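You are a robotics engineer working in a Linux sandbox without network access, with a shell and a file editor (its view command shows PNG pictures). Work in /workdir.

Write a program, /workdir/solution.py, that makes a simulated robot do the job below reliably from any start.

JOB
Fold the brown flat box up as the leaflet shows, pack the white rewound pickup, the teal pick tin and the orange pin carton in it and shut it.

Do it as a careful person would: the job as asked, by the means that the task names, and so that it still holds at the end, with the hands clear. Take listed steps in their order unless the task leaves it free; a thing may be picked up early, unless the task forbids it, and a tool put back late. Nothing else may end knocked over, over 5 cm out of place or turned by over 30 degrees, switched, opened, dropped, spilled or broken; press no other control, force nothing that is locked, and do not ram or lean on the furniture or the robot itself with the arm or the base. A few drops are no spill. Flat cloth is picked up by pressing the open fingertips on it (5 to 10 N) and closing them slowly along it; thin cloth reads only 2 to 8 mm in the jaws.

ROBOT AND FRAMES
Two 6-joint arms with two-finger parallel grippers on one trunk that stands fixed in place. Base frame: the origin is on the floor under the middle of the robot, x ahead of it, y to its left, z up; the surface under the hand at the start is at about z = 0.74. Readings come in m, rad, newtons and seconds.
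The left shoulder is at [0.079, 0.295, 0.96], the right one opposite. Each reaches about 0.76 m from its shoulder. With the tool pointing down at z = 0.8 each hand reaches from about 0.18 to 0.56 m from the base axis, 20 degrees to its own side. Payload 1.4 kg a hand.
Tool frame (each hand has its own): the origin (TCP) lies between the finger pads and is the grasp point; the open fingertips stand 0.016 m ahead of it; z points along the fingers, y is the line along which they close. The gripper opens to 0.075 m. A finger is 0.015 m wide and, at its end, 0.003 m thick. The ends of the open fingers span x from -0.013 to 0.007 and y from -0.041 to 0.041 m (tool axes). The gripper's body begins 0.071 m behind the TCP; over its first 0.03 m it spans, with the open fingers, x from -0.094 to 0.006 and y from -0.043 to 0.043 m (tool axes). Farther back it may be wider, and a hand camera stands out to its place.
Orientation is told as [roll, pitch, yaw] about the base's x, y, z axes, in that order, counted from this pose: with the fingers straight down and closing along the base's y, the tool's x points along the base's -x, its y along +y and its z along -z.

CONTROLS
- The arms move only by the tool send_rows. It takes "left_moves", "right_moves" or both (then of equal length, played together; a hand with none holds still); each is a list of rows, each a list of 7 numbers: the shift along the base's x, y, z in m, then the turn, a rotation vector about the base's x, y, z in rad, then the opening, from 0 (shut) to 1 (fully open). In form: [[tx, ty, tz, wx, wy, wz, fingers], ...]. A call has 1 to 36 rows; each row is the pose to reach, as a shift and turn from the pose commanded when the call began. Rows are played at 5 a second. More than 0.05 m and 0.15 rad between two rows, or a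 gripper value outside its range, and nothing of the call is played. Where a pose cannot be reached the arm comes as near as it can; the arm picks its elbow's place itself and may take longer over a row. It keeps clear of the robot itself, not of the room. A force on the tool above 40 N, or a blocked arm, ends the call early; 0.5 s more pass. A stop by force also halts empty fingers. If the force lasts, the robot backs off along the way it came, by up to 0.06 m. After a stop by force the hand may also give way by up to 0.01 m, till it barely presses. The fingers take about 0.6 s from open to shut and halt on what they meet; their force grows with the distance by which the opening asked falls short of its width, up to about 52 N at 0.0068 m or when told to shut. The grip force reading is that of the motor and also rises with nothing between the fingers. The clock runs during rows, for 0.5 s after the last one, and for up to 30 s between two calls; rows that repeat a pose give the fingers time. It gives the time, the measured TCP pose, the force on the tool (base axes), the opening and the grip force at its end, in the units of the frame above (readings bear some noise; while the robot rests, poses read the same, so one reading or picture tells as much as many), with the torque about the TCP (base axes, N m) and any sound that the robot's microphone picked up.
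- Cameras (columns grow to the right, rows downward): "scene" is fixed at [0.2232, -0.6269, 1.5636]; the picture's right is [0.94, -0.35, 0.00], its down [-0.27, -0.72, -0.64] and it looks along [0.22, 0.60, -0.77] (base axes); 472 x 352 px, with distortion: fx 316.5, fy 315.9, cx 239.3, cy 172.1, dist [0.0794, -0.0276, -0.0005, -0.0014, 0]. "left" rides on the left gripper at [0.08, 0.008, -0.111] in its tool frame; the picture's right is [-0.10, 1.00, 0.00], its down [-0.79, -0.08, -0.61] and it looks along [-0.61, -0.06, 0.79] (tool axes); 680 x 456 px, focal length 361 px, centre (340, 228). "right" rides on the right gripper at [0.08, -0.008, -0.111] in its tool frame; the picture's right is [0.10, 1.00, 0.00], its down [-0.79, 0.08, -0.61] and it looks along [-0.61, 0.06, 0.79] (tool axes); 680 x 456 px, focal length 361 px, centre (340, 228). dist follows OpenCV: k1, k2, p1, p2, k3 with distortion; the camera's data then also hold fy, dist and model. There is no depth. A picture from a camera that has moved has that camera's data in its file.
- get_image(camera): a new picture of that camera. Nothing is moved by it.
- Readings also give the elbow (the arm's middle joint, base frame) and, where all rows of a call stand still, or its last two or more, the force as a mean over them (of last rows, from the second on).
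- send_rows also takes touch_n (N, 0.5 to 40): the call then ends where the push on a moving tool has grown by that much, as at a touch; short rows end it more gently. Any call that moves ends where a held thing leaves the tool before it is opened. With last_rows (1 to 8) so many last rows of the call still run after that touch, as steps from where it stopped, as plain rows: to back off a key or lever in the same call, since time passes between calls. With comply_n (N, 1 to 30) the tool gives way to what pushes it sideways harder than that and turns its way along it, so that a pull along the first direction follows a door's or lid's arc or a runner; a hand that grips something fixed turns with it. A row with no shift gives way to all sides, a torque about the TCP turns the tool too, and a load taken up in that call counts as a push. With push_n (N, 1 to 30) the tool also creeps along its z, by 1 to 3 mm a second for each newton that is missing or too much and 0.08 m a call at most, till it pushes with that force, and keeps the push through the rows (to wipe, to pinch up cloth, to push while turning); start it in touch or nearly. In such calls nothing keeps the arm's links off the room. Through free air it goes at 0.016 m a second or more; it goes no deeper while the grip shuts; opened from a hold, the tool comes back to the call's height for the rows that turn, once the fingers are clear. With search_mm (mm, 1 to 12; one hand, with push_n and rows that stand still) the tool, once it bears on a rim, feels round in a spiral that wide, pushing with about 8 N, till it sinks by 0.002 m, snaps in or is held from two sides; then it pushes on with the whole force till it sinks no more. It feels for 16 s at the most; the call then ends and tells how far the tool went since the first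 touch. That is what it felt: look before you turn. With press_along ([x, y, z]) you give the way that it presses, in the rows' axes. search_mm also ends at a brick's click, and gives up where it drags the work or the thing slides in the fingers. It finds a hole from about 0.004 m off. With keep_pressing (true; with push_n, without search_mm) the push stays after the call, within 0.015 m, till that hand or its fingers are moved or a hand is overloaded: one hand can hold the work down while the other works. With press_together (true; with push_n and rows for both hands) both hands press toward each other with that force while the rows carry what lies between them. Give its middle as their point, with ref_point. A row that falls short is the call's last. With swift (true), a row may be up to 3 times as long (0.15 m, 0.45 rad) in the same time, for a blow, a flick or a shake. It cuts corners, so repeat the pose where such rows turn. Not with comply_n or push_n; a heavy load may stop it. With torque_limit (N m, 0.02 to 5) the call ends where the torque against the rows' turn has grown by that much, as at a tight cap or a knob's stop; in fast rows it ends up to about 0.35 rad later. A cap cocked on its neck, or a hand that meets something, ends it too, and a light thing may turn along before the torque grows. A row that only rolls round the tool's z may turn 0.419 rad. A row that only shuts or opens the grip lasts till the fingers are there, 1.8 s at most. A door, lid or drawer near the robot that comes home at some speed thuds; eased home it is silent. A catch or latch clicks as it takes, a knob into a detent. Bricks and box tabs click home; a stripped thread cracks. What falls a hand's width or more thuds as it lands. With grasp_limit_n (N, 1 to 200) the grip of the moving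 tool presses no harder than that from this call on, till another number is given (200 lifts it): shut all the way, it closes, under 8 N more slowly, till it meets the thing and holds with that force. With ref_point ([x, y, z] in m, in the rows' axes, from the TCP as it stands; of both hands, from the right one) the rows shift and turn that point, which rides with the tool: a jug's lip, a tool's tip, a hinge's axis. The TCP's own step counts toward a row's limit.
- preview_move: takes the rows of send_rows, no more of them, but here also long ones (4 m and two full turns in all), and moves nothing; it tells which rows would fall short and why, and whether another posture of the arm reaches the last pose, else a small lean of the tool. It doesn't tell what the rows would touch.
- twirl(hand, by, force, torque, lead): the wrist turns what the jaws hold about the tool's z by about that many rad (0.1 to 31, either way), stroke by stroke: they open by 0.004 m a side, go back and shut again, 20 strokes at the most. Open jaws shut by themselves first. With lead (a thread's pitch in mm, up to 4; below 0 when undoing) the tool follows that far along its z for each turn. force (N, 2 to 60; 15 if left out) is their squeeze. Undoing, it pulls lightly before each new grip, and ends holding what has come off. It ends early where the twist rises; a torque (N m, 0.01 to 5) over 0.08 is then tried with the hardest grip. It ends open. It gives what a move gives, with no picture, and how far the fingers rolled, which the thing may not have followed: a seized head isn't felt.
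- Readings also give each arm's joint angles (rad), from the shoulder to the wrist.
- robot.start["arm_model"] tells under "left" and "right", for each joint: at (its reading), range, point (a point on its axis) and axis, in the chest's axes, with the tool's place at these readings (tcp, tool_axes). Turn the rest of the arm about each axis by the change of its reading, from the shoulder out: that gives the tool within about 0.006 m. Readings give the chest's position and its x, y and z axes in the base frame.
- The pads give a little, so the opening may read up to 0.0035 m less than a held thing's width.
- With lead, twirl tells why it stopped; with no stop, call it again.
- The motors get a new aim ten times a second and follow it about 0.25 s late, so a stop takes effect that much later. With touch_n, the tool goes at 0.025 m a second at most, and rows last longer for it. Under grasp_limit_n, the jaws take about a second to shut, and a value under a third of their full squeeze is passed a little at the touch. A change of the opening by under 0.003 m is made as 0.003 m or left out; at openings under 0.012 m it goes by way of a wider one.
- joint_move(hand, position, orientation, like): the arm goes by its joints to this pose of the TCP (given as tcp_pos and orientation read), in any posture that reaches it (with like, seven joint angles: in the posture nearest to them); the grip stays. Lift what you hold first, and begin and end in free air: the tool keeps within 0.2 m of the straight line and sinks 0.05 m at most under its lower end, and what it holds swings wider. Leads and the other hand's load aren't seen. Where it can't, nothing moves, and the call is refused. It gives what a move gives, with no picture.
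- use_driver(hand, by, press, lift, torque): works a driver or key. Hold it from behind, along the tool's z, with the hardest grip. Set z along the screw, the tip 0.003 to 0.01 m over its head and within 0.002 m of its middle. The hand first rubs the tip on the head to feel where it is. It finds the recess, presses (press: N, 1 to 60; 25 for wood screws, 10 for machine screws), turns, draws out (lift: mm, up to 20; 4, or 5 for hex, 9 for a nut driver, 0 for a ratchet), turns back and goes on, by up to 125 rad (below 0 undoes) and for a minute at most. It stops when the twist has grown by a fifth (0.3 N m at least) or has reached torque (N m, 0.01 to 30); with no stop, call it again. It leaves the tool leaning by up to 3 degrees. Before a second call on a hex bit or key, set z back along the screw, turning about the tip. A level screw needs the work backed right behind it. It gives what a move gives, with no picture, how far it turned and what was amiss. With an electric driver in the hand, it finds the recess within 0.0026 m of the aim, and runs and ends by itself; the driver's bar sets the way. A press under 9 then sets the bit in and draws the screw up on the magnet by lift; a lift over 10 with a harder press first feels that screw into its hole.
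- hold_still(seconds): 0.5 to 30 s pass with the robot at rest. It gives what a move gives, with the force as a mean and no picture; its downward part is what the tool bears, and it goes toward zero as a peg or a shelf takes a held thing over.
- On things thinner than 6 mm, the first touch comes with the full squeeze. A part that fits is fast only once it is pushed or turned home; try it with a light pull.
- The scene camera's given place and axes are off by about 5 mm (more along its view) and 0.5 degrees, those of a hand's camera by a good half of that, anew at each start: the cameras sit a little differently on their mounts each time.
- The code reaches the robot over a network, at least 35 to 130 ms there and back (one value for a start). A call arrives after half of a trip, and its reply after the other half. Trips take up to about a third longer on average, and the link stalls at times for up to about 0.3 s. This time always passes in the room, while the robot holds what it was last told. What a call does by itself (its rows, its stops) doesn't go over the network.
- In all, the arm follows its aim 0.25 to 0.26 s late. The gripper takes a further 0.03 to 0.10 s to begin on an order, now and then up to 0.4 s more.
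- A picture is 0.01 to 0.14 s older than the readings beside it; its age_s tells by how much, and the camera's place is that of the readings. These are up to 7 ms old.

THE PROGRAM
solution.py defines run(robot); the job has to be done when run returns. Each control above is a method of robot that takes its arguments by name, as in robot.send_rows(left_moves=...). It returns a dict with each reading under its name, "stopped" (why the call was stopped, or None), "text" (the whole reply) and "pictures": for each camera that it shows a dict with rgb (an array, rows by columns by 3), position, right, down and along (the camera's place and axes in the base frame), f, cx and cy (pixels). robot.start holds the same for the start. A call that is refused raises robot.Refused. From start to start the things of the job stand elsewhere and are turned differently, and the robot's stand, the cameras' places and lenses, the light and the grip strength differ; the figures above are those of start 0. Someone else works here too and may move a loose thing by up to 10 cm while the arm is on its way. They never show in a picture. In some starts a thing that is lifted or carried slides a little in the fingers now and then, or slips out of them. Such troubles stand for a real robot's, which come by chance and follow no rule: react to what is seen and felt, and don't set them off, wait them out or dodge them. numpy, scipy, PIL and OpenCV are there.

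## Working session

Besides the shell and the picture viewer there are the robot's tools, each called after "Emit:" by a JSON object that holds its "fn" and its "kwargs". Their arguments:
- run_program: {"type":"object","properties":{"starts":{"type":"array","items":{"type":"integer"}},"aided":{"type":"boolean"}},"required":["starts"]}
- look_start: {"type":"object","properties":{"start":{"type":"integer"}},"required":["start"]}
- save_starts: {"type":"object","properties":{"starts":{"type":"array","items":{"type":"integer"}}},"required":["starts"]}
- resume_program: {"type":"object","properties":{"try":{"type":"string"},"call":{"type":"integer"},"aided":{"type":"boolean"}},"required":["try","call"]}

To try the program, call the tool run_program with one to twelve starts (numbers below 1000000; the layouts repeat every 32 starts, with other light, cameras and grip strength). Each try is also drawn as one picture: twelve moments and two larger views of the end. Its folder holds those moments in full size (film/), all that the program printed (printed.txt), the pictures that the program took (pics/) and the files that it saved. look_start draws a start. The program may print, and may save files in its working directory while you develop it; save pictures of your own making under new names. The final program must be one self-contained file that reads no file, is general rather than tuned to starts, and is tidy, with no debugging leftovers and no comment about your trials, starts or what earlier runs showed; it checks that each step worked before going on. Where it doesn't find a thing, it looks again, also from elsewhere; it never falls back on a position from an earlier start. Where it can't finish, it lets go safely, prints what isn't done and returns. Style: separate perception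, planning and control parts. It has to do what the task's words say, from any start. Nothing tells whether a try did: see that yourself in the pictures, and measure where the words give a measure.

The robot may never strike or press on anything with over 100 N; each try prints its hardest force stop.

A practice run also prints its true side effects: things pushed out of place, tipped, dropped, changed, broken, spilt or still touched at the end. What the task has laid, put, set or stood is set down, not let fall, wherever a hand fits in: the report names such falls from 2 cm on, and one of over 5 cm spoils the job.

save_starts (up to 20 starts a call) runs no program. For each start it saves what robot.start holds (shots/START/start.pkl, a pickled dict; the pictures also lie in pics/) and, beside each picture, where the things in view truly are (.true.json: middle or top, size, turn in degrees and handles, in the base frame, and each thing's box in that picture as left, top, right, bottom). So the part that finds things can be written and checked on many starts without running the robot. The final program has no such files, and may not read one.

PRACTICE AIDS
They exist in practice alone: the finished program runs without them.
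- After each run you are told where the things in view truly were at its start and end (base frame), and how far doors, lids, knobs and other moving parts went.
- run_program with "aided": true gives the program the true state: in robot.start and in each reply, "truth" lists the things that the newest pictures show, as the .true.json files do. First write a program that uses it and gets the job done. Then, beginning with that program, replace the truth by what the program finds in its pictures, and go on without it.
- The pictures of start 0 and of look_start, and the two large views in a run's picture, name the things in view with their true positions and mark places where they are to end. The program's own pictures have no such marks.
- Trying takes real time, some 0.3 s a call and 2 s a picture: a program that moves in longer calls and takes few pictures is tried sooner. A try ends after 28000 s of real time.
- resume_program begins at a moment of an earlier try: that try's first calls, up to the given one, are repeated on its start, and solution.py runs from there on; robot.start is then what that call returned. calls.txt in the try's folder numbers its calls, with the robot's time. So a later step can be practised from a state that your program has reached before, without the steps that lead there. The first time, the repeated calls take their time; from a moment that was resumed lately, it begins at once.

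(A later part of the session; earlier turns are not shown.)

```bash
cd /workdir; sed -n 330,660p dev/p3_job.py
```

```text
    def by_wing(self, angle, width, lift=0.0, out=0.0):
        """The jaws across a standing wing, which pivots in them while it is carried round the back wall's foot."""
        c, s = cos_sin(angle)
        return backed_off(self.site.way(folded("lid", (self.side * 88, 165, 17), back=angle), 0, (-self.side * 8, 0),
                                        (0, -lift * s, lift * c), width, tilt=20 + 0.4 * angle), out)

    def by_flap(self, back, lid, flap, width, out=0.0):
        """The jaws on the flap's faces, coming in aslant from the hand's side."""
        tip = folded("flap", (self.side * 42, 211, 1.5), back=back, lid=lid, flap=flap)
        return backed_off(self.site.way(tip, self.side * 90, (self.side * 40, 0), width=width,
                                        tilt=back + lid + flap - 90), out)

    def rear_finger(self, tip, tilt, width, effort=(0.0, 0.0, 0.0)):
        return self.site.way((self.side * 12, *tip[1:]), self.side * 90, (self.side * 22, 0), effort, width,
                             -self.side * width / 2, tilt)

    def pushed_over(self, back, lid, flap, push=0.0, gap=0.0):
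        """The rear finger behind the lid, with the flap between the open jaws."""
        slope = back + lid
        tilt = np.interp(slope, [45, 80, 115, 148], [22, 10, 10, -8])
        ridge, end = (folded(name, (0, y, 0), back=back, lid=lid, flap=flap) for name, y in (("lid", 202.6), ("flap", 238.2)))
        behind = np.array([0, *cos_sin(tilt)])
        tip = ridge - np.interp(slope, [100, 145], [16, 42]) * np.array([0, *cos_sin(max(slope, 90 + tilt))])
        tip += (max((end - tip) @ behind, 0.0) + gap) * behind
        c, s = cos_sin(slope)
        bite = np.interp(slope, [50, 80], [2.0, 0.0]) * (gap == 0)
        return self.rear_finger(tip, tilt, 75, np.array([0, -push * s, push * c]) - bite * behind)

    def pushed_back(self, back, lid, flap, push=0.0, gap=0.0):
        """The shut fingers in front of the lid: on the flap's end while that overhangs, then at its foot."""
        foot, end = (folded(name, (0, y, 3), back=back, lid=lid, flap=flap) for name, y in (("lid", 190), ("flap", 238.2)))
        ahead, (c, s) = -np.array([0, *cos_sin(18)]), cos_sin(back + lid)
        _, y, z = foot + (max((end - foot) @ ahead, 0.0) + gap) * ahead
        return self.site.way((self.side * 30, y, z), self.side * 90, (self.side * 22, 0), (0, push * s, -push * c), tilt=32)

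    def touched(self, arm):
        """The lid's angle and the spot on it, judged by the rear fingertip that rests there."""
        _, y, z = self.site.tip_of(arm, -self.side * arm.width / MM / 2) - folded("lid", (0, 99.8, 1.5), back=UPRIGHT)
        radius = np.hypot(y, z)
        return np.arctan2(z, y) / DEG + 1.5 / radius / DEG - UPRIGHT, 99.8 + radius

    def pressed(self, spot, lid, tilt, width, effort=(0.0, 0.0)):
        """The rear fingertip on a spot of the lid."""
        return self.rear_finger(folded("lid", (0, spot, 0), back=UPRIGHT, lid=lid), tilt, width, (0, *effort))

    def tucking(self, spot, lid, flap, inward):
        """The rear fingertip holds the lid down while the front one pushes the flap toward the inside."""
        _, behind, above = (folded("flap", (0, 230.6, 0), back=UPRIGHT, lid=lid, flap=flap)
                            - folded("lid", (0, spot, 0), back=UPRIGHT, lid=lid))
        return self.pressed(spot, lid, -np.arctan2(above, -behind) / DEG, np.hypot(behind, above), (inward, -1.5))

    def lag(self, arm):
        """How far the hand is short of its aim toward the inside."""
        return (inverse(self.site.box)[:3, :3] @ (apply(arm.aim, TIP) - apply(arm.tool, TIP)))[1] / MM


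def key_ways(step, site, hand):
    """The waypoints that bound what the working hand does in a step."""
    if step.endswith(" edge"):
        flap = Flap(site, hand, step.split()[0])
        return [flap.sliding(11, -2, 0, 9), flap.sliding(0, 0, flap.PRESS, 9), flap.caught((3.5 - flap.depth, -1.5), 45)]
    if step in Flap.KINDS:
        flap = Flap(site, hand, step)
        return [flap.sliding(11, 25), flap.way(-flap.depth - 10, 4, 28), flap.on_face(130), flap.on_face(flap.peak, 14)]
    if step == "front ear":
        return ([ear_way(site, hand, "front first", angle) for angle in (-54, 10, 72)]
                + [ear_way(site, hand, "front second", angle) for angle in (2, 50, 90, 148)])
    if step == "back ear":
        return [ear_way(site, hand, "back", angle) for angle in (-50, 0, 60, 100, 143)]
    front, lid = Front(site, hand), Lid(site, hand)
    if step == "catch":
        return [front.sliding(11, -2, 0, 9), front.sliding(11, 60), front.sliding(0, 0, front.PRESS, 3),
                front.caught(14, 0), front.caught(45, 0), front.caught(86, 0)]
    if step == "roll":
        return [front.pushed_up(33), front.pushed_up(60), front.rolled(50, 0), front.astride(20, 0, 20),
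                front.on_top(46, 22)]
    if step == "back":
        return [lid.by_wing(0, 34), lid.by_wing(50, 0), lid.by_wing(102, 0), lid.by_flap(44, 0, 66, 54, 70),
                lid.by_flap(44, 0, 46, 54), lid.by_flap(34, 0, 120, 0)]
    if step == "shut":
        return [lid.pushed_over(41, 0, 68, gap=14), lid.pushed_over(90, 12, 68), lid.pushed_over(90, 56, 68),
                lid.tucking(165, 76, 118, 0), lid.pressed(165, 90, -7, 62)]
    return [carrying_way(site, hand, 22, 0)]


def holding_ways(step, site, hand):
    return [clamp_way(site, hand, 16, 0)] if step == "back" else [Hold(site, hand, step).down()]


class Role:
    """What one hand has to reach in a step, and the extra leans with which the step still works."""

    HOLDING = [(out, lean) for out in (0, 5) for lean in (0, -8, 8, -16, 14, -24)]
    EASES = {  # step: leans outward and toward the lid, perhaps with a shift, and how much they bother
        "side": ([(0, lean) for lean in (0, -8, 8, -16, 16, -24, 24, -32)], 0.5),
        "side edge": ([(0, lean) for lean in (0, -8, -16, -24, -32)], 0.4),
        "wing": ([(0, lean) for lean in (0, -7, 8, -13, 16)], 0.5),
        "wing edge": ([(0, lean) for lean in (0, -7, 8, -13, 16)], 0.5),
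        "front ear": ([(0, 0), (0, -7), (0, 7), (7, 0), (0, -13), (7, -7)], 2.0),
        "back ear": ([(0, 0), (0, -7), (7, 0), (0, -13), (7, -7), (7, -14)], 2.0),
        "catch": ([(0, lean) for lean in (0, 7, -8, -15)], 1.5),
        "roll": ([(0, 0), (7, 0), (-7, 0)], 1.5),
        "carry": ([(0, lean) for lean in (0, -8, 8, -16, 16, -24, 24, -32)], 0.15),
        "hold": (HOLDING, 0.25),
        "side hold": (HOLDING + [(-10, lean, shift) for lean in (0, 14, 22) for shift in (25, 45)], 0.25),
    }

    def __init__(self, step, hand, holding=False):
        kind = step if not holding or step in ("back", "shut") else "side hold" if step == "side" else "hold"
        eases, bother = self.EASES.get(kind, ([(0, 0)], 0))
        self.hand, self.eases = hand, np.array([(*ease, 0)[:3] for ease in eases]) * (SIDE_OF[hand], 1, 1)
        self.bother = bother * dot(self.eases, self.eases) / 100
        ways = [(holding_ways if holding else key_ways)(step, Site(np.eye(4), ease), hand) for ease in self.eases]
        self.poses = np.array([[way.pose for way in some] + [way.strained() for way in some if way.effort.any()]
                               for some in ways])
        points = np.concatenate([apply(way.pose, hand_points(way.width)) for way in ways[0]])
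        outside = (np.abs(points[:, 0]) > 0.09) | (np.abs(points[:, 1] - 0.04) > 0.14)
        self.points = np.r_[[[0, 0, 0.1]], lowest_of(points[outside & (points[:, 2] < 0.13)], 12 * MM)]

    def costs(self, chains, boxes):
        """For each pose of the box and each lean, how awkward the role is."""
        slack = chains[self.hand].slack(boxes[:, None, None] @ self.poses).min(-1)
        return self.bother + shortfall(slack, 12 * MM)

    def site(self, chains, *boxes):
        return Site(boxes[0], self.eases[self.costs(chains, np.array(boxes)).max(0).argmin()])


def shortfall(margin, wanted):
    return (np.maximum(wanted - margin, 0) / (4 * MM)) ** 2


def lowest_of(points, cell):
    points = points[points[:, 2].argsort()]
    return points[np.unique(np.round(points[:, :2] / cell), axis=0, return_index=True)[1]]


@lru_cache(None)
def roles_of(step, hand):
    """The working hand's role in a step and the other hand's; for a flat panel also that of catching its edge."""
    roles = [Role(step, hand)] + ([] if step == "carry" else [Role(step, OTHER[hand], True)])
    return roles + ([Role(step + " edge", hand)] if step in Flap.KINDS else [])


def box_points(angles, spacing):
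    """Points all over the box's panels, in its frame."""
    frames, points = panel_frames({name: angle * DEG for name, angle in angles.items()}), []
    for name, panel in PANELS.items():
        low, high = panel.outline.min(0) / MM, panel.outline.max(0) / MM
        grid = block((*low, 1.5), (*high, 1.5), spacing)
        middle = panel.outline.mean(0)
        points.append(apply(frames[name], grid[within(middle + 1.001 * (panel.outline - middle), grid)]))
    return np.concatenate(points)


class Layout:
    """What lies round the box, and where the box should lie so that the arms can do the steps to come."""

    ITEM_HEIGHT = 18 * MM
    CARRY_COST = 6.0
    BEAM = 0.17
    LIFT, CANT = 34.0, 10.0

    def __init__(self, chains, table, items):
        self.chains, self.table = chains, table
        self.to_fixed = (distance_transform_edt(~table.taken) - distance_transform_edt(table.taken)) * table.CELL
        self.to_items = np.min([np.ones(table.taken.shape)] + [ITEMS[name].distance(apply(inverse(place), table.ground))
                                                              for name, place in items.items()], 0)

    def room(self, frames, points):
        """For each frame, how far its points stay from the items and from all else, which slopes up from its foot."""
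        placed = frames[:, :3, :3] @ points.T + frames[:, :3, 3:]
        cells = tuple(np.moveaxis(self.table.cells(placed.swapaxes(1, 2)), -1, 0))
        over = placed[:, 2] - TABLE_Z - self.ITEM_HEIGHT
        return np.minimum(self.to_fixed[cells] + np.maximum(over, 0) / 2, np.maximum(self.to_items[cells], over)).min(1)

    def step_costs(self, boxes, steps, hand):
        return sum(role.costs(self.chains, boxes).min(1) + shortfall(self.room(boxes, role.points), 8 * MM)
                   for step in steps for role in roles_of(step, hand))

    def first_hand(self, box):
        """The hand that can best fold a side where the blank lies, and then move the blank by it."""
        if box[0, 1] > 0:
            return min(HANDS, key=lambda hand: self.step_costs(box[None], ("side", "carry"), hand)[0])
        return min(HANDS, key=lambda hand: self.step_costs(facing(box)[None], ("side",), hand)[0] + self.best_turn(box, hand)[0])

    def lying_costs(self, boxes, outline):
        """The box has to lie clear of other things, with its whole floor on the table."""
        corners = boxes[:, 0] @ np.array([(96.5, -56.6, 0, 1000), (-96.5, -56.6, 0, 1000)]).T * MM
        return shortfall(corners.min(1) - self.table.edge, 2 * MM) + shortfall(self.room(boxes, outline), 13 * MM)

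    def stage_costs(self, boxes, stages):
        """Each stage is some steps and the hands of which one is to do them. Later ones count less."""
        costs = [np.min([self.step_costs(boxes, steps, hand) for hand in hands], 0) for steps, hands in stages]
        return costs[0] + 0.5 * sum(np.minimum(cost, 2 * self.CARRY_COST) for cost in costs[1:])

    def carry_costs(self, box, boxes, hand):
        grip = roles_of("carry", hand)[0]
        way = np.linalg.norm(boxes[:, :2, 3] - box[:2, 3], axis=1) + 0.15 * np.linalg.norm(boxes[:, 0, :2] - box[0, :2], axis=1)
        return np.maximum(grip.costs(self.chains, boxes), grip.costs(self.chains, box[None])).min(1) + way / 0.04

    def best_place(self, box, angles, stages, carriers):
        """The pose to take the box to and the hand that does it, or None if it lies well enough."""
        outline = lowest_of(box_points(angles, 10), 16 * MM)
        staying = (self.lying_costs(box[None], outline) + self.stage_costs(box[None], stages))[0]
        if staying < self.CARRY_COST:
            return None
        best = np.array([0.38, box[1, 3], -90 * DEG])
        for spacing, counts in (((0.02, 0.02, 10 * DEG), (6, 7, 5)), ((0.007, 0.007, 3 * DEG), (2, 2, 2))):
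            grid = np.meshgrid(*[np.arange(-count, count + 1) for count in counts])
            places = best + np.stack(grid, -1).reshape(-1, 3) * spacing
            boxes = np.array([on_table(*place) for place in places])
            costs = self.lying_costs(boxes, outline)
            chosen = costs < max(25, np.sort(costs)[20])
            places, boxes = places[chosen], boxes[chosen]
            carrying = np.array([self.carry_costs(box, boxes, hand) for hand in carriers])
            costs = costs[chosen] + self.stage_costs(boxes, stages) + carrying.min(0) + self.CARRY_COST
            best = places[costs.argmin()]
        return (on_table(*best), carriers[carrying[:, costs.argmin()].argmin()]) if costs.min() < staying else None

    def best_turn(self, box, hand):
        """How a hand swings a blank that lies the wrong way round over the items, ten degrees at a time.

        Gives how awkward that is, and the sites on the way.
        """
        outline = lowest_of(box_points({OTHER[hand] + " side": 90}, 10), 16 * MM)
        middle, lift = np.array([0, 45 * MM, 0]), pose(self.LIFT * MM * Z)
        start = apply(box, middle)[:2]
        spots = start + np.array(list(product(np.arange(-0.14, 0.17, 0.014), np.arange(-0.14, 0.15, 0.02))))
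        strides = (np.linalg.norm(spots[:, None] - spots, axis=-1) / 0.035) ** 2
        eases = np.array(list(product([0], range(-24, 25, 8), (-25, 0, 25))))
        grips = np.array([lifting_way(Site(np.eye(4), ease), hand, 22, 0, self.CANT).pose for ease in eases])
        totals = (shortfall(self.chains[hand].slack(box @ grips), 12 * MM) + 0.002 * eases[:, 1] ** 2
                  + (np.linalg.norm(spots - start, axis=1)[:, None] / 0.02) ** 2)
        trail, ends = [], []
        for turned in range(0, 200, 10):
            boxes = np.array([on_table(*spot, yaw_of(box) + SIDE_OF[hand] * turned * DEG) for spot in spots]) @ pose(-middle)
            to_robot = (boxes[:, 0, :3] @ outline.T).min(1) + boxes[:, 0, 3] - self.BEAM
            coming = totals[None] + strides[..., None]
            trail.append((boxes, coming.argmin(1)))
            totals = (coming.min(1) + 0.4 * shortfall(self.chains[hand].slack(lift @ boxes[:, None] @ grips), 10 * MM)
                      + shortfall(np.minimum(self.room(lift @ boxes, outline), to_robot), 12 * MM)[:, None])
            if boxes[0, 0, 1] > 0.5:
                lying = self.lying_costs(boxes, outline) + roles_of("carry", OTHER[hand])[0].costs(self.chains, boxes).min(1)
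                costs = totals + 2 * lying[:, None] - 4 * boxes[0, 0, 1]
                ends.append((costs.min(), len(trail), *np.unravel_index(costs.argmin(), costs.shape)))
        cost, count, spot, ease = min(ends)
        sites = []
        for boxes, came_from in trail[count - 1::-1]:
            sites.insert(0, Site(boxes[spot], eases[ease]))
            spot = came_from[spot, ease]
        return cost, [Site(box, eases[ease])] + sites


class Packing:
    """How a hand takes an item from where it lies to its own place in the box."""

    PLACES = {"carton": (-12, 5), "tin": (46, 4), "pickup": (-56, 6)}
    TIP_HEIGHT = 4 * MM
    PICK_PLAY, PUT_PLAY = 26 * MM, 8 * MM

    def __init__(self, layout, box, angles, name, packed):
        self.layout, self.box, self.name, self.item = layout, box, name, ITEMS[name]
        walls = box_points(angles, 3)
        others = [apply(place, ITEMS[other].surface()) for other, place in packed.items()]
        self.obstacles = cKDTree(np.concatenate([apply(box, walls[walls[:, 2] > 2 * CARD])] + others))
        self.slot = box @ pose((*np.array(self.PLACES[name]) * MM, CARD), turn(90 * DEG * Z))

    def grasps(self):
        """The ways to hold the item: how awkward each is, the opening, and the tool's poses that are alike."""
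        round_item = self.item.length == self.item.width
        for across, width in [(0, self.item.width)] + [(90, self.item.length)] * (self.name == "carton"):
            for lean, cant in product((0, 10, 18, 26, 35, -10), (0, -7, 7)):
                tool = hand_pose(self.TIP_HEIGHT * Z, 0.0, (-lean * DEG, cant * DEG))
                turns = np.arange(across, 360, 20 if round_item else 180) * DEG
                yield ((lean / 20) ** 2 + (cant / 4) ** 2 + across / 90, width * MM,
                       np.array([pose(rotation=turn(angle * Z)) @ tool for angle in turns]))

    def clearance(self, tools, points):
        placed = (tools[:, :3, :3] @ points.T + tools[:, :3, 3:]).swapaxes(1, 2)
        gaps = self.obstacles.query(placed, distance_upper_bound=20 * MM)[0].min(1) - CARD / 2
        return np.minimum(gaps, self.layout.room(tools, points))

    def pose_costs(self, hand, tools, width, wanted):
        chain = self.layout.chains[hand]
        costs = shortfall(np.minimum(chain.slack(tools), chain.slack(pose(60 * MM * Z) @ tools)), 12 * MM)
        reached = costs < 10
        points = hand_points(width)
        costs[reached] += 3 * shortfall(np.minimum(*(self.clearance(pose(height * MM * Z) @ tools[reached], points)
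                                                     for height in (0, 45))), wanted)
        rest = ready_way(self.box, hand).pose[:3, 0]
        return np.where(reached, costs + 0.5 * (1 - tools[:, :3, 0] @ rest), np.inf)

    def route(self, hand, pick, put, width):
        """The lowest way from pick to put that is clear, or None."""
        side = SIDE_OF[hand]
        beside = apply(self.box, np.array([side * 175, -10, 0]) * MM)
        load = apply(inverse(put) @ self.slot, self.item.surface())
        points = np.r_[hand_points(width), load]
        for (low, high), turned in product(((28, 58), (60, 60), (125, 125)), (0.5, 0.0, 1.0)):
            via = blend(pick, put, turned)
            via[:3, 3] += beside + (self.TIP_HEIGHT + high * MM) * Z - apply(via, TIP)
            poses = [pose(low * MM * Z) @ pick, via, pose((high * MM - CARD) * Z) @ put]
            tools = np.array([blend(a, b, share) for a, b in zip(poses, poses[1:]) for share in np.linspace(0, 1, 10)])
            if self.layout.chains[hand].slack(tools).min() > 0 and self.clearance(tools, points).min() > 6 * MM:
                return poses
        return None

    def plan(self, place):
        """The hand, the opening, the tool's poses at both ends and the route between them."""
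        options = []
        for hand, (bother, width, tools) in product(HANDS, self.grasps()):
            picks, puts = place @ tools, self.slot @ tools
            pick_costs = self.pose_costs(hand, picks, min(width + self.PICK_PLAY, OPENING), 8 * MM)
            if np.isfinite(pick_costs).any():
                put_costs = self.pose_costs(hand, puts, width + self.PUT_PLAY, 7 * MM)
                options += [(bother + pick_costs[i] + put_costs[k], hand, width, picks[i], puts[k])
                            for i in pick_costs.argsort()[:2] for k in put_costs.argsort()[:2]]
        for cost, hand, width, pick, put in sorted(options, key=lambda option: option[0])[:25]:
            route = self.route(hand, pick, put, width) if cost < 40 else None
            if route:
                self.cost = cost  # DEV
                return hand, width, pick, put, route
        raise GiveUp(f"no hand can take the {self.name} from where it lies")
```

```bash
cd /workdir; cat dev/p2_ctl.py
```

```text
from p1_vis import *  # DEV
# ============================================================================
# Control
# ============================================================================

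OPENING = 75 * MM
TIP = np.array([1.5, 0, 16]) * MM
LET_GO, OUT_OF_REACH = "left the tool", "out of reach"


class GiveUp(Exception):
    """The job can't go on."""


class Setback(Exception):
    """A step went wrong in a way that may be put right."""


class Arm:
    """One arm: what it was told, what it reads, and how its true pose differs from that."""

    FLEX = np.array([0.0, 0.0007, 0.0042, 0.017, 0.008, 0.0])
    STIFFNESS = np.array([300.0, 200.0, 200.0, 17.0, 13.3, 11.5])
    FRICTION = np.array([1.0, 1.0, 0.8, 0.07, 0.03, 0.05])

    def __init__(self, start, hand):
        self.hand = hand
        self.chain = Chain(start, hand)
        self.offsets = np.zeros(6)
        self.mount = np.zeros(6)
        self.grip = min(1.0, start[hand + "_width"] / OPENING)
        self.update(start)
        self.told = self.read
        self.aim, self.effort = self.read, np.zeros(3)
        self.adrift = False

    def update(self, reply):
        orientation = Rotation.from_euler("xyz", reply[self.hand + "_orientation"]).as_matrix()
        self.read = pose(reply[self.hand + "_tcp_pos"], orientation @ TOOL_DOWN)
        self.joints = self.chain.solve(self.read, np.array(reply[self.hand + "_joint angles"])[Chain.JOINTS])[0]
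        self.width = reply[self.hand + "_width"]
        self.force = np.array(reply[self.hand + "_force"])

    def bend(self, joints, offsets=None):
        """By how much the true joint angles exceed the read ones."""
        tool, points, axes = self.chain.links(joints)
        centres = np.array([(points[1] + points[2]) / 2, 0.375 * points[2] + 0.625 * points[3],
                            apply(tool, [-0.04, 0, -0.13])])
        weights = np.array([(14, 16, 12), (14, 16, 12), (0, 16, 12), (0, 0, 12), (0, 0, 12), (0, 0, 12)])
        torques = -np.cross(axes, weights @ centres - weights.sum(1)[:, None] * points)[:, 2]
        return (self.offsets if offsets is None else offsets) + self.FLEX * torques

    def true_tool(self, joints, offsets=None):
        return self.chain.forward(joints + self.bend(joints, offsets))

    def true_camera(self, shot, offsets=None, mount=None):
        on_tool = inverse(self.chain.forward(shot.joints)) @ shot.told
        return nudged(self.true_tool(shot.joints, offsets) @ on_tool, self.mount if mount is None else mount)

    @property
    def tool(self):
        """Where the tool truly is."""
        return self.true_tool(self.joints)

    @property
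    def way(self):
        """The waypoint that it was last given."""
        return Way(self.aim, self.grip * OPENING, self.effort)

    def rest_here(self, adrift=False):
        self.told, self.aim, self.effort, self.adrift = self.read, self.tool, np.zeros(3), adrift

    def levers(self, joints):
        """The torque in each joint for a force at the fingertips."""
        tool, points, axes = self.chain.links(joints)
        return np.cross(axes, apply(tool, TIP) - points)

    @property
    def push(self):
        """The force with which the fingertips push, judged by how far the joints trail their aims."""
        torques = (self.chain.solve(self.told, self.joints)[0] - self.joints) * self.STIFFNESS
        return np.linalg.lstsq(self.levers(self.joints) / self.FRICTION[:, None], torques / self.FRICTION, None)[0]

    def order_for(self, goal, effort, joints):
        """The pose to tell so that the tool pushes with an effort at a true pose.

        Also gives the joint angles there, and by how much the arm falls short of it.
        """
        bend = self.bend(joints)
        true, miss = self.chain.solve(goal, joints + bend)
        joints = true - self.bend(true - bend)
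        told = joints + self.levers(joints) @ effort / self.STIFFNESS
        return self.chain.forward(told), joints, miss + max(0.0, -self.chain.margin(told)) * 0.2


class Rig:
    """The two arms and the cameras."""

    def __init__(self, robot):
        self.robot = robot
        self.arms = {hand: Arm(robot.start, hand) for hand in HANDS}
        self.reply = robot.start
        self.heard = []

    def take(self, reply):
        self.reply = reply
        for arm in self.arms.values():
            arm.update(reply)
        self.heard += [line for line in reply["text"].splitlines() if "sound" in line or "click" in line]

    @property
    def clicks(self):
        return "".join(self.heard).count("click")

    def shot_of(self, camera, picture):
        if camera not in self.arms:
            return Shot(picture)
        shot = Shot(picture, camera, self.arms[camera].joints)
        shot.camera = self.arms[camera].true_camera(shot)
        shot.hide_gripper(self.arms[camera].read, self.arms[camera].width)
        return shot

    def look(self, camera):
        return self.shot_of(camera, self.robot.get_image(camera=camera)["pictures"][camera])

    def wait(self, seconds=0.5):
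        self.take(self.robot.hold_still(seconds=seconds))

    def move(self, step=0.03, swing=0.12, rest=0, grip=None, retries=3, strict=True, **paths):
        """Takes the hands through lists of waypoints, in step with each other, with a limit on the grip (N).

        Card that slides out of the jaws stops a call too; the move then goes on, up to so many retries.
        Any other stop, or a pose out of reach, is a setback if the move is strict.
        """
        now = {hand: self.arms[hand].way for hand in paths}
        pushing = {hand: [arm.way] for hand, arm in self.arms.items() if arm.effort.any()}
        rows = {hand: [] for hand in paths}
        for index in range(max(map(len, paths.values()))):
            goals = {hand: path[index].after(now[hand]) if index < len(path) else now[hand]
                     for hand, path in paths.items()}
            count = max(now[hand].rows_to(goals[hand], step, swing) for hand in paths)
            for hand in paths:
                rows[hand] += [now[hand].toward(goals[hand], k / count) for k in range(1, count + 1)]
            now = goals
        rows = {hand: ways + ways[-1:] * rest for hand, ways in rows.items()}
        orders = {hand: self.orders(hand, ways, strict) for hand, ways in rows.items()}
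        for first in range(0, len(next(iter(orders.values()))), 36):
            stopped, row = self.send({hand: order[first:first + 36] for hand, order in orders.items()}, grip)
            if stopped and LET_GO in stopped and retries:
                print("   resumed", first + row)  # DEV
                left_over = {hand: ways[first + row:] for hand, ways in rows.items()}
                return self.move(step, swing, 0, grip, retries - 1, strict, **{**pushing, **left_over})
            if stopped and strict:
                raise Setback(stopped)
            if stopped:
                return

    def fly(self, goals, **options):
        """Takes each hand to one waypoint through free air."""
        paths = {hand: unwinding(self.arms[hand].chain, self.arms[hand].aim, goal) for hand, goal in goals.items()}
        self.move(**paths, step=0.04, **options)

    def orders(self, hand, ways, strict):
        arm, joints, result = self.arms[hand], self.arms[hand].joints, []
        for way in ways:
            order, joints, miss = arm.order_for(way.pose, way.effort, joints)
            if miss > 0.004 and strict:
                raise Setback(f"the {hand} hand is {OUT_OF_REACH} at {np.round(way.pose[:3, 3], 3)}")
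            result.append((order, way))
        return result

    def send(self, orders, grip):
        """Plays rows. Gives why they were cut short, or None, and the last row that was begun."""
        arguments = {"grasp_limit_n": grip} if grip else {}
        for hand, order in orders.items():
            told = self.arms[hand].told
            arguments[hand + "_moves"] = [[*map(float, goal[:3, 3] - told[:3, 3]),
                                           *map(float, turn_vector(goal[:3, :3] @ told[:3, :3].T)),
                                           float(np.clip(way.width / OPENING, 0, 1))] for goal, way in order]
        self.take(self.robot.send_rows(**arguments))
        short = [line for line in self.reply["text"].splitlines() if OUT_OF_REACH in line]
        stopped = self.reply["stopped"] or "".join(short) or None
        named = re.search(r"row (\d+)", stopped or "")
        for hand, order in orders.items():
            arm = self.arms[hand]
            row = min(int(named[1]), len(order)) - 1 if named else len(order) - 1
            arm.told, way = order[row]
            arm.aim, arm.grip, arm.effort = way.pose, way.width / OPENING, way.effort
        for hand in HANDS if self.reply["stopped"] else orders if short else ():
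            self.arms[hand].rest_here(adrift=not self.reply["stopped"])
        return stopped, row

    def settle(self):
        """Gives each arm whose commanded pose is no longer known a new one: the pose that it has."""
        for hand, arm in self.arms.items():
            if arm.adrift:
                self.take(self.robot.joint_move(hand=hand, position=list(self.reply[hand + "_tcp_pos"]),
                                                orientation=list(self.reply[hand + "_orientation"]),
                                                like=list(self.reply[hand + "_joint angles"])))
                arm.rest_here()


class Way:
    """A waypoint: the tool's true pose, its opening and the force that it pushes with. None keeps a value."""

    def __init__(self, pose=None, width=None, effort=(0.0, 0.0, 0.0)):
        self.pose, self.width, self.effort = pose, width, np.array(effort, float)

    def after(self, last):
        return Way(last.pose if self.pose is None else self.pose, last.width if self.width is None else self.width,
                   self.effort)

    def toward(self, goal, share):
        return Way(blend(self.pose, goal.pose, share), self.width + share * (goal.width - self.width),
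                   self.effort + share * (goal.effort - self.effort))

    def strained(self):
        """About the pose that the soft arm has to be told for this."""
        wrist = apply(self.pose, (-0.044, 0, -0.2))
        swing = np.cross(apply(self.pose, TIP) - wrist, self.effort) / 14
        return pose(self.effort * [1.2, 1.2, 0.6] * MM) @ about(wrist, swing) @ self.pose

    def rows_to(self, goal, step, swing):
        force = np.linalg.norm(goal.effort - self.effort)
        shift = np.linalg.norm(goal.pose[:3, 3] - self.pose[:3, 3])
        angle = np.linalg.norm(turn_vector(goal.pose[:3, :3] @ self.pose[:3, :3].T))
        return int(np.ceil(max(1, shift / step + force / 15, force / 4, angle / swing + force / 8,
                               abs(goal.width - self.width) / (0.35 * OPENING)) - 1e-3))


def hand_pose(tip, yaw=0.0, lean=(0.0, 0.0), finger=0.0):
    """The tool's pose with a fingertip at a point.

    The hand is turned by yaw, and then its top leans over by the vector lean (rad) about that fingertip.
    finger is the tip's place along the closing line.
    """
    rotation = turn(np.cross(Z, [*lean, 0.0])) @ turn(yaw * Z) @ TOOL_DOWN
    return pose(np.asarray(tip) - rotation @ (TIP + finger * Y), rotation)


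def unwinding(chain, start, goal):
    """The way to a waypoint, on which the wrist doesn't turn through the end of its range."""
    def roll(tool):
        outward = tool[:2, 3] - chain.points[0, :2]
        return wrap(yaw_of(tool) + np.pi - np.arctan2(outward[1], outward[0]))

    change = roll(goal.pose) - roll(start)
    halfway = pose((start + goal.pose)[:3, 3] / 2 + 0.02 * Z, turn((yaw_of(start) + np.pi + change / 2) * Z) @ TOOL_DOWN)
    return [Way(halfway, goal.width), goal] if abs(change) > 2.4 else [goal]


def calibrate(rig, fits):
    """Fits both arms' joint offsets and camera mounts to views of the blank and of the open fingers.

    Gives the blank's pose, or None if the views are too few or disagree, as when it was moved in between.
    """
    mounts = []
    for hand, arm in rig.arms.items():
        shots = [fit.shot for fit in fits if fit.shot.hand == hand]
        if len(shots) < 4:
            return None
        mounts.append(MountFit(shots, inverse(arm.chain.forward(shots[0].joints)) @ shots[0].told, OPENING))
    print("mounts", [round(float(m.share), 2) for m in mounts])  # DEV
    guess = fits[0].box
    start = np.array([*guess[:2, 3], yaw_of(guess)])
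    spread = np.r_[[0.015, 0.015, 0.03, 0.06, 0.06, 0.06], MountFit.SPREAD]
    slack = np.diag(np.r_[[0.003] * 3, [0.0007] * 3] ** 2)
    weights = [np.linalg.cholesky(np.linalg.inv(np.linalg.inv(fit.information) + slack)).T for fit in fits]

    def split(x):
        return dict(zip(HANDS, x[:24].reshape(2, 12) * spread)), on_table(*(start + 0.02 * x[24:]))

    def residuals(x):
        errors, box = split(x)
        result = [np.r_[error[:6] / spread[:6], 0.7 * mount.weight @ (error[6:] - mount.change)]
                  for error, mount in zip(errors.values(), mounts)]
        for fit, weight in zip(fits, weights):
            error = errors[fit.shot.hand]
            seen = rig.arms[fit.shot.hand].true_camera(fit.shot, error[:6], error[6:]) @ fit.view
            gap = inverse(box) @ seen
            result.append(weight @ np.r_[turn_vector(gap[:3, :3]), gap[:3, 3]])
        return np.concatenate(result)

    first = np.concatenate([np.r_[np.zeros(6), mount.change] / spread for mount in mounts] + [np.zeros(3)])
    solution = least_squares(residuals, first, loss="soft_l1", f_scale=2.0, max_nfev=20)
    errors, box = split(solution.x)
    print("misfits", np.abs(solution.fun[24:]).reshape(-1, 6).max(1))  # DEV
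    if np.abs(solution.fun[24:]).max() > 8:
        return None
    for hand, error in errors.items():
        arm = rig.arms[hand]
        arm.offsets, arm.mount = error[:6], error[6:]
        arm.aim = arm.true_tool(arm.chain.solve(arm.told, arm.joints)[0])
    return box
```

```bash
cd /workdir; cat dev/p1_vis.py
```

```text
from p0_geo import *  # DEV
# ============================================================================
# Perception
# ============================================================================

UNSEEN_EDGE = 0.15
CARD_WARMTH = 0.48


class Shot:
    """A picture with its camera's pose in the base frame."""

    def __init__(self, picture, hand=None, joints=None):
        self.hand, self.joints = hand, joints
        axes = np.array([picture["right"], picture["down"], picture["along"]], float).T
        self.told = pose(picture["position"], Rotation.from_matrix(axes).as_matrix())
        self.camera = self.told
        self.focal = np.array([picture["f"], picture.get("fy", picture["f"])])
        self.centre = np.array([picture["cx"], picture["cy"]]) - 0.5
        self.distortion = picture.get("dist")
        self.rgb = cv2.GaussianBlur(np.asarray(picture["rgb"], np.float32), (0, 0), 0.7)
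        self.light = self.rgb.mean(-1)
        logs = np.log(self.rgb + 4)
        self.warmth = logs[..., 0] - logs[..., 2]
        self.green = logs[..., 1] - (logs[..., 0] + logs[..., 2]) / 2
        self.hidden = np.zeros(self.light.shape, np.uint8)
        self.balance()

    def balance(self):
        """Takes the camera's colour cast out. The mat is grey, and card is warmer than it by a fixed amount."""
        plain = (self.light > 70) & (self.green > -0.1) & (self.green < 0.18)
        counts, bins = np.histogram(self.warmth[plain], 130, (-0.405, 0.895))
        counts, casts = np.sqrt(gaussian_filter1d(counts.astype(float), 3)), np.arange(-0.3, 0.301, 0.01)
        mat, card = (np.interp(casts + warmer, bins[:-1] + 0.005, counts) for warmer in (0, CARD_WARMTH))
        self.warmth -= float(casts[np.argmax((mat + 0.7 * card) * (1 - 3 * casts ** 2))])
        grey = plain & (np.abs(self.warmth) < 0.1) & (self.light < 185)
        self.green -= np.median(self.green[grey]) if grey.any() else 0.0
        self.mat_light = np.median(self.light[grey]) if grey.any() else 120.0

    def hide_gripper(self, tool, width):
        """Marks the part of the picture that the camera's own gripper covers."""
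        fingers = finger_edges(width)
        finger = np.r_[fingers[len(fingers) // 2:], np.array([(7, 27, -45), (7, 27, -71), (7, 0, -71)]) * MM + width / 2 * Y]
        for part in (finger, finger * [1, -1, 1], GRIPPER_BODY):
            pixels = self.pixels(apply(inverse(self.told) @ tool, part))
            cv2.fillConvexPoly(self.hidden, cv2.convexHull(np.int32(np.clip(pixels, -2000, 2000))), 1)
        self.hidden = cv2.dilate(self.hidden, np.ones((11, 11), np.uint8))

    def tints(self):
        """Warmth, green and lightness, each against that of the grey mat."""
        return self.warmth, self.green, self.light / self.mat_light

    def on_level(self, pixel, height):
        """The point at a height that a pixel of an undistorted picture shows."""
        ray = self.camera[:3, :3] @ [*((pixel - self.centre) / self.focal), 1.0]
        return self.camera[:3, 3] + ray * (height - self.camera[2, 3]) / min(ray[2], -1e-3)

    def pixels(self, points):
        """Pixels of points given in the camera's frame."""
        flat = points[..., :2] / np.maximum(points[..., 2:], 0.01)
        if self.distortion is not None:
            k1, k2, p1, p2, k3 = self.distortion
            a, b = np.clip(flat[..., 0], -1.1, 1.1), np.clip(flat[..., 1], -1.1, 1.1)
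            r2 = a * a + b * b
            gain = 1 + k1 * r2 + k2 * r2 ** 2 + k3 * r2 ** 3
            flat = np.stack([a * gain + 2 * p1 * a * b + p2 * (r2 + 2 * a * a),
                             b * gain + p1 * (r2 + 2 * b * b) + 2 * p2 * a * b], -1)
        return flat * self.focal + self.centre

    def project(self, points):
        return self.pixels(apply(inverse(self.camera), points))

    def inside(self, pixels, border=1):
        height, width = self.light.shape
        return ((pixels[..., 0] >= border) & (pixels[..., 0] <= width - 1 - border)
                & (pixels[..., 1] >= border) & (pixels[..., 1] <= height - 1 - border))

    def cut_edges(self):
        """From 0 where the picture is smooth, over a little on a plain line, to 1 on the dark flutes of cut card."""
        light = np.log(self.light + 10)
        slope = np.linalg.norm([cv2.Sobel(image, cv2.CV_32F, *order) / 8 for image in (light, self.warmth)
                                for order in ((1, 0), (0, 1))], axis=0)
        flutes = cv2.morphologyEx(light, cv2.MORPH_BLACKHAT, np.ones((7, 7), np.uint8)) * (self.warmth > 0.25)
        strength = 0.3 * np.minimum(slope / 0.08, 1) + 0.7 * np.minimum(flutes / 0.3, 1)
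        return np.where(self.hidden > 0, UNSEEN_EDGE, cv2.GaussianBlur(strength, (0, 0), 1.2))

    def card_evidence(self):
        """+1 where the picture shows card, -1 where it shows something else, 0 where the robot may hide it."""
        card = (self.warmth > 0.28) & (self.warmth < 0.95) & (self.green > 0.0) & (self.green < 0.25)
        return np.where((self.light < 55) | (self.hidden > 0), 0.0, np.where(card, 1.0, -1.0)).astype(np.float32)


def sample(image, pixels):
    return map_coordinates(image, [pixels[..., 1], pixels[..., 0]], order=1, cval=0.0)


def box_template(angles, eye, cell, size):
    """What the box covers of the table as +1 with a rim of -1, for an eye given in the box's frame."""
    mask, frames = np.zeros((size, size), np.uint8), panel_frames(angles)
    for name, panel in PANELS.items():
        corners = apply(frames[name], np.c_[panel.outline, np.full(len(panel.outline), CARD)])
        shadow = eye + (corners - eye) * (eye[2] - CARD) / np.maximum(eye[2] - corners[:, 2:], 0.05)
        cv2.fillPoly(mask, [np.round((shadow[:, :2] / cell + size // 2) * 16).astype(np.int32)], 1, shift=4)
    width = 2 * int(round(0.016 / cell)) + 1
    kernel = cv2.getStructuringElement(cv2.MORPH_ELLIPSE, (width, width))
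    rim = cv2.dilate(mask, kernel) - mask
    core = cv2.erode(mask, kernel)
    return mask - 0.6 * core.astype(np.float32) - rim


def search_box(shots, guess, angles, reach, turns, cell=0.004):
    """The box's pose by a template search on the table's plane, within a reach and some turns of a guess."""
    size, centre, yaws = 2 * int(0.28 / cell) + 1, guess[:2, 3], yaw_of(guess) + turns * DEG
    steps = np.arange(-int(reach / cell) - size // 2, int(reach / cell) + size // 2 + 1) * cell
    xs, ys = np.meshgrid(centre[0] + steps, centre[1] + steps)
    ground = np.stack([xs, ys, np.full_like(xs, TABLE_Z + CARD)], -1)
    evidence = sum(sample(shot.card_evidence(), shot.project(ground)) for shot in shots)
    evidence = np.clip(evidence, -1, 1).astype(np.float32)
    template = box_template(angles, apply(inverse(guess), shots[0].camera[:3, 3]), cell, size).astype(np.float32)
    best = (-np.inf, None)
    for yaw in yaws:
        warp = cv2.getRotationMatrix2D((size // 2, size // 2), -yaw / DEG, 1.0)
        scores = cv2.matchTemplate(evidence, cv2.warpAffine(template, warp, (size, size)), cv2.TM_CCORR)
        row, column = np.unravel_index(scores.argmax(), scores.shape)
        if scores[row, column] > best[0]:
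            place = row + size // 2, column + size // 2
            best = (scores[row, column], on_table(xs[place], ys[place], yaw))
    return best[1]


def rim_points(step=4 * MM):
    """Points along every panel's rim: the panel, the point, the outward direction and whether the rim is cut there."""
    names, points, normals, cut = [], [], [], []
    loops = [(name, panel.outline, panel.creases, 1) for name, panel in PANELS.items()]
    for name, loop, creases, way in loops + [("floor", slot, (), -1) for slot in SLOTS]:
        ends = np.roll(loop, -1, 0)
        way *= np.sign(np.sum(loop[:, 0] * ends[:, 1] - loop[:, 1] * ends[:, 0]))
        for index, (a, b) in enumerate(zip(loop, ends)):
            length = np.linalg.norm(b - a)
            count = int((length - 4 * MM) / step)
            along = (b - a) / length
            for distance in 2 * MM + (np.arange(count) + 0.5) / max(count, 1) * (length - 4 * MM):
                names.append(name)
                points.append([*(a + distance * along), CARD / 2])
                normals.append([way * along[1], -way * along[0], 0])
                cut.append(index not in creases)
    return np.array(names), np.array(points), np.array(normals), np.array(cut)


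RIM_NAMES, RIM_POINTS, RIM_NORMALS, RIM_CUT = rim_points()


def fold_points(frames, names, points):
    result = np.empty_like(points)
    for name in set(names):
        chosen = names == name
        result[chosen] = apply(frames[name], points[chosen])
    return result


def draw_box(shot, view, frames):
    """The box's silhouette, where view is the box's pose in the camera's frame."""
    mask = np.zeros(shot.light.shape, np.uint8)

    def corners(name, loop, height):
        points = apply(view @ frames[name], np.c_[loop, np.full(len(loop), height)])
        return np.round(np.clip(shot.pixels(points), -4000, 4000) * 16).astype(np.int32)

    for name in frames:
        low, high = corners(name, PANELS[name].outline, 0.0), corners(name, PANELS[name].outline, CARD)
        for face in (low, high):
            cv2.fillPoly(mask, [face], 1, shift=4)
        for i in range(len(low)):
            cv2.fillConvexPoly(mask, np.array([low[i - 1], low[i], high[i], high[i - 1]]), 1, shift=4)
        if name == "floor":
            for slot in SLOTS:
                cv2.fillPoly(mask, [corners(name, slot, CARD)], 0, shift=4)
    return mask


def steepest(lines, steps, index):
    """Where each line, sampled at half-pixel steps, falls most steeply in the three pixels after an index."""
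    window = np.clip(index[:, None] + np.arange(-1, 8), 0, len(steps) - 1)
    fall = np.maximum(-np.diff(np.take_along_axis(lines, window, 1), axis=1), 0) ** 2 + 1e-9
    return steps[index + 3] + (fall @ (np.arange(-3.5, 4) * 0.5)) / fall.sum(1)


def softened(errors, span):
    """Residuals in which matches that are off by much of the searched span count little."""
    return 0.7 * np.sign(errors) * np.sqrt(np.log1p((6 * errors / span) ** 2))


class Matches:
    """Where a picture shows the card's border near the silhouette of the box as believed."""

    def __init__(self, shot, view, angles, span):
        frames = panel_frames(angles)

        def pixels(points):
            return shot.pixels(apply(view, fold_points(frames, RIM_NAMES, points)))

        middle = pixels(RIM_POINTS)
        along = unit(pixels(RIM_POINTS + 1e-4 * np.cross(Z, RIM_NORMALS)) - middle + 1e-9)
        normal = np.c_[along[:, 1], -along[:, 0]]
        normal *= np.sign(np.sum(normal * (pixels(RIM_POINTS + 1e-4 * RIM_NORMALS) - middle), 1))[:, None]
        face = np.sign(np.sum(normal * (pixels(RIM_POINTS + 1e-4 * Z) - middle), 1))
        points = RIM_POINTS + face[:, None] * Z * CARD / 2
        here = pixels(points)
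        steps = np.arange(-span - 3, span + 3.01, 0.5)
        lines = here[:, None] + normal[:, None] * steps[:, None]
        depth = apply(view, fold_points(frames, RIM_NAMES, points))[:, 2]
        free = sample(draw_box(shot, view, frames).astype(np.float32), here + 2.5 * normal) < 0.1
        usable = free & shot.inside(lines).all(1) & (depth > 0.04) & (sample(shot.hidden, here) == 0)

        warmth, green, light = (sample(image, lines) for image in (shot.warmth, shot.green, shot.light))
        brown = np.maximum(warmth - 6 * np.maximum(0.02 - green, 0), 0)  # Wood is as warm as card, but less green.
        drop = brown[:, :-6] - brown[:, 6:]
        lit = np.minimum(light[:, :-6], light[:, 6:]) > 42
        weight = np.exp(-0.5 * (steps[3:-3] / (1.2 * span)) ** 2)
        index = np.clip((drop * lit * weight).argmax(1), 1, drop.shape[1] - 2)
        rows = np.arange(len(index))
        found = usable & lit[rows, index] & (drop[rows, index] > 0.15) & (warmth[rows, index] < 1.1)
        offset = steepest(sample(shot.rgb[..., 0] - shot.rgb[..., 2], lines), steps, index)

        self.shot = shot
        self.expected = RIM_NAMES[usable & (light[:, len(steps) // 2] > 42)]
        self.names, self.points, self.normal = RIM_NAMES[found], points[found], normal[found]
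        self.target = (here + normal * offset[:, None])[found]

    def errors(self, view, angles):
        points = fold_points(panel_frames(angles), self.names, self.points)
        return np.sum((self.shot.pixels(apply(view, points)) - self.target) * self.normal, 1)


def nudged(frame, change):
    """A frame turned and shifted in its own axes."""
    return frame @ pose(change[3:6], turn(change[:3]))


class BoxFit:
    """The box's pose and fold angles, fitted to its silhouette in one picture.

    spread holds the uncertainty of the turn and the shift in the box's axes; loose maps the folds that
    may have moved to their uncertainty.
    """

    def __init__(self, shot, box, angles, spread, loose=None, spans=(20, 14, 9, 6, 4, 3)):
        loose = loose or {}
        scale = np.r_[spread, list(loose.values())]
        view = inverse(shot.camera) @ box

        def state(x):
            change = x * scale
            bent = {name: angles.get(name, 0.0) + step for name, step in zip(loose, change[6:])}
            return nudged(view, change), {**angles, **bent}

        x = np.zeros(len(scale))
        for span in spans:
            matches = Matches(shot, *state(x), span)
            solution = least_squares(lambda x: np.r_[softened(matches.errors(*state(x)), span), x], x, max_nfev=15)
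            x = solution.x
        self.shot = shot
        self.view, self.angles = state(x)
        self.box = shot.camera @ self.view
        self.information = (solution.jac.T @ solution.jac / np.outer(scale, scale))[:6, :6]
        self.agreeing = matches.names[np.abs(matches.errors(self.view, self.angles)) < 1.2]
        self.expected = matches.expected
        self.count = len(self.agreeing)
        self.share = self.count / max(len(self.expected), 1)

    def merit(self):
        """Of two fits to one picture, the better one agrees along its border and covers more of the card."""
        return self.share * self.shot.card_evidence()[draw_box(self.shot, self.view, panel_frames(self.angles)) > 0].sum()


def fit_blank(shot, guess):
    """The flat blank as seen by a camera whose pose is known only roughly."""
    return BoxFit(shot, guess, {}, np.r_[[0.06] * 3, [0.02] * 3])


def branch(name):
    """A panel and all that hang on it."""
    return [name] + [far for near, panel in PANELS.items() if panel.parent == name for far in branch(near)]


def scan_fold(shot, view, angles, name, choices):
    """The angle of a fold at which the box best covers the card in a picture, with its cut edges on sharp lines."""
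    rest = draw_box(shot, view, {key: frame for key, frame in panel_frames(angles).items() if key not in branch(name)})
    border = cv2.morphologyEx(rest, cv2.MORPH_GRADIENT, np.ones((7, 7), np.uint8))
    evidence, edges = shot.card_evidence(), shot.cut_edges()
    edges = np.where(border > 0, np.minimum(edges, UNSEEN_EDGE), edges)
    chosen = np.isin(RIM_NAMES, branch(name)) & RIM_CUT
    area = cv2.contourArea(np.float32(PANELS[name].outline * shot.focal[0] / np.linalg.norm(view[:3, 3])))
    scores = []
    for angle in choices:
        frames = panel_frames({**angles, name: angle})
        pixels = shot.pixels(apply(view, fold_points(frames, RIM_NAMES[chosen], RIM_POINTS[chosen])))
        sharp = np.where(shot.inside(pixels), sample(edges, pixels), UNSEEN_EDGE)
        scores.append(sharp.mean() + 0.5 * evidence[draw_box(shot, view, frames) > 0].sum() / area)
    shot.scores = scores  # DEV
    return choices[np.argmax(scores)]


def read_box(shot, box, angles, loose, doubts):
    """The best fit of the box near where it was, or failing that within a hand's breadth.

    Loose folds may have moved a little; doubts maps those that may be anywhere to their ranges. All in degrees.
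    """
    angles = {name: angle * DEG for name, angle in angles.items()}
    loose = {name: 6 * DEG for name in (*loose, *doubts)}
    spread = np.array([0.015, 0.015, 0.04, 0.006, 0.006, 0.002])
    fit = BoxFit(shot, box, angles, spread, loose)
    if fit.share < 0.8:
        found = search_box([shot], box, angles, 0.13, np.arange(-45, 46, 3))
        fit = max(fit, BoxFit(shot, found, angles, spread, loose), key=BoxFit.merit)
    if not doubts:
        return fit
    angles = dict(fit.angles)
    for name, (low, high) in doubts.items():
        angles[name] = scan_fold(shot, fit.view, angles, name, np.arange(low, high + 1, 2) * DEG)
    return BoxFit(shot, on_table(*fit.box[:2, 3], yaw_of(fit.box)), angles, spread, loose, spans=(9, 6, 4, 3))


class MountFit:
    """How a hand's camera truly sits on its mount, fitted to the outline of the hand's own fingertips."""

    SPREAD = np.array([0.005, 0.005, 0.005, 0.002, 0.002, 0.004])
    OUTLINE = np.array([(7, 10.7, -24), (7, 6.86, -15), (7, 5.41, -8), (7, 4.03, 0), (7, 2.08, 11), (7, 1.6, 12.15),
                        (7, 0.6, 12.15), (-8.65, 0, 11), (-18.3, 0, 0), (-27.2, 0, -14)]) * MM
    SAMPLES = (9, 7, 8, 11, 0, 4, 0, 11, 14)

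    def __init__(self, shots, on_tool, width):
        light = np.mean([shot.light for shot in shots], 0)
        ends = np.array([(a + (b - a) * (k + 0.45) / count, a + (b - a) * (k + 0.55) / count) + width / 2 * Y
                         for a, b, count in zip(self.OUTLINE, self.OUTLINE[1:], self.SAMPLES) for k in range(count)])
        ends = np.r_[ends, ends[:, ::-1] * [1, -1, 1]]

        def pixels(x):
            return shots[0].pixels(apply(inverse(nudged(on_tool, x * self.SPREAD)), ends))

        x = np.zeros(6)
        for span in (14, 10, 6, 3, 2):
            here, along = pixels(x).mean(1), unit(np.diff(pixels(x), axis=1)[:, 0])
            normal = np.c_[-along[:, 1], along[:, 0]]
            steps = np.arange(-span - 3, span + 3.01, 0.5)
            lines = sample(light, here[:, None] + normal[:, None] * steps[:, None])
            rise = (lines[:, 6:] - lines[:, :-6]) * (lines[:, :-6] < 85)
            found = rise.max(1) > 22
            target = here + normal * steepest(-lines, steps, rise.argmax(1))[:, None]
            solution = least_squares(lambda x: np.r_[softened(dot(pixels(x).mean(1) - target, normal)[found], span), x], x)
            x = solution.x
        self.change, self.weight = x * self.SPREAD, np.linalg.qr(solution.jac)[1] / self.SPREAD
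        self.share = np.mean(found & (np.abs(dot(pixels(x).mean(1) - target, normal)) < 0.7))


class Sighting:
    """An item's pose on the table, fitted to the outline of a patch of its colour."""

    DIRECTIONS = np.array([(np.cos(angle), np.sin(angle)) for angle in np.arange(24) * np.pi / 12])

    def __init__(self, shot, item, pixels, level):
        middle = shot.on_level(pixels.mean(0), level + item.coloured[:, 2].mean())
        scale = np.linalg.norm(middle - shot.camera[:3, 3]) / shot.focal[0]
        reach = (pixels @ self.DIRECTIONS.T).max(0) + 0.5

        def placed(x):
            return pose((*(middle[:2] + 0.02 * x[:2]), level), turn(x[2] * Z))

        def residuals(x):
            errors = (shot.project(apply(placed(x), item.coloured)) @ self.DIRECTIONS.T).max(0) - reach
            return errors - np.clip(errors.mean(), -1.5, 1.5)

        yaw = min(np.arange(0, 180, 15) * DEG, key=lambda yaw: np.sum(residuals(np.array([0, 0, yaw])) ** 2))
        solution = least_squares(residuals, [0, 0, yaw], max_nfev=20)
        self.pose = placed(solution.x)
        self.doubt = (np.sqrt(np.mean(solution.fun ** 2)) + 0.5) * scale


def colour_masks(shot, name):
    """The pixels that surely have an item's colour, and masks that may each hold the whole of it."""
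    warmth, green, light = shot.tints()
    if name == "pickup":
        white = (light > 1.42) & (np.abs(warmth) < 0.25) & (np.abs(green) < 0.08)
        return white, [white, white & (light > 1.6)]
    if name == "tin":
        teal = (warmth < -0.3) & (green > 0.17)
        return teal, [teal]
    red = (warmth / 2 - green > 0.33) & (light > 0.3)
    return red & (warmth > 0.9), [red, (warmth > 0.45) | (light > 1.55)]


def sight(shot, name, level=TABLE_Z):
    """Every patch in a hand's picture that looks like an item and is seen whole."""
    sure, masks = colour_masks(shot, name)
    sightings = []
    for mask in masks:
        mask = cv2.morphologyEx(np.uint8(mask), cv2.MORPH_OPEN, np.ones((3, 3), np.uint8))
        mask = cv2.morphologyEx(mask, cv2.MORPH_CLOSE, np.ones((5, 5), np.uint8))
        for contour in cv2.findContours(mask, cv2.RETR_EXTERNAL, cv2.CHAIN_APPROX_NONE)[0]:
            pixels = contour[:, 0]
            whole = shot.inside(pixels, 3).all() and not shot.hidden[pixels[:, 1], pixels[:, 0]].any()
            if whole and 150 < cv2.contourArea(contour) < 40000:
                patch = cv2.fillPoly(np.zeros_like(mask), [contour], 1) > 0
                if sure[patch].mean() > 0.04:
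                    sightings.append(Sighting(shot, ITEMS[name], pixels.astype(float), level))
    return [sighting for sighting in sightings if sighting.doubt < 2.2 * MM]


class Table:
    """Where the table bears more than the blank and the items, and where its near edge runs."""

    CELL = 4 * MM
    CORNER = np.array([0.0, -0.6])

    def __init__(self, shots, box, items):
        xs, ys = np.meshgrid(np.arange(225), np.arange(300), indexing="ij")
        self.ground = ground = np.dstack([np.dstack([xs, ys]) * self.CELL + self.CORNER, np.full(xs.shape, TABLE_Z)])
        bare, seen = np.zeros((2, *xs.shape))
        for shot in shots:
            warmth, green, light = shot.tints()
            mat = (np.abs(warmth) < 0.15) & (np.abs(green) < 0.06) & (light > 0.55) & (light < 1.3)
            pixels = shot.project(ground)
            shown = sample(np.float32(shot.hidden == 0), pixels) * (apply(inverse(shot.camera), ground)[..., 2] > 0.05)
            bare += shown * sample(np.float32(mat), pixels)
            seen += shown
        blank = np.zeros(xs.shape, np.uint8)
        for panel in PANELS.values():
            cv2.fillPoly(blank, [self.cells(apply(box, np.c_[panel.outline, panel.outline[:, 0] * 0]))[:, ::-1]], 1)
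        blank = cv2.dilate(blank, np.ones((5, 5), np.uint8)) > 0
        free = cv2.morphologyEx(np.uint8((bare > 0.45 * seen + 0.1) | blank), cv2.MORPH_OPEN, np.ones((5, 5), np.uint8))
        labels = cv2.connectedComponents(free, connectivity=4)[1]
        free = labels == labels[tuple(self.cells(box[:3, 3]))]
        mat = free & ~blank
        columns = mat.any(0) & (np.abs(ground[0, :, 1] - box[1, 3]) < 0.3)
        self.edge = self.CORNER[0] + np.percentile(mat.argmax(0)[columns], 30) * self.CELL
        rows = mat.any(1) & (np.abs(ground[:, 0, 0] - self.edge - 0.2) < 0.15)
        left_edge = ground[0, -1, 1] - np.median(mat[:, ::-1].argmax(1)[rows]) * self.CELL
        free |= np.abs(ground[..., 1] - left_edge - 0.035) < 0.05
        for name, place in items.items():
            free |= ITEMS[name].distance(apply(inverse(place), ground)) < 16 * MM
        taken = np.uint8(~free & (ground[..., 0] > self.edge + 0.02))
        self.taken = cv2.morphologyEx(taken, cv2.MORPH_OPEN, np.ones((3, 3), np.uint8)) > 0

    def cells(self, points):
        return np.clip(np.round((points[..., :2] - self.CORNER) / self.CELL), 0, (224, 299)).astype(np.int32)
```

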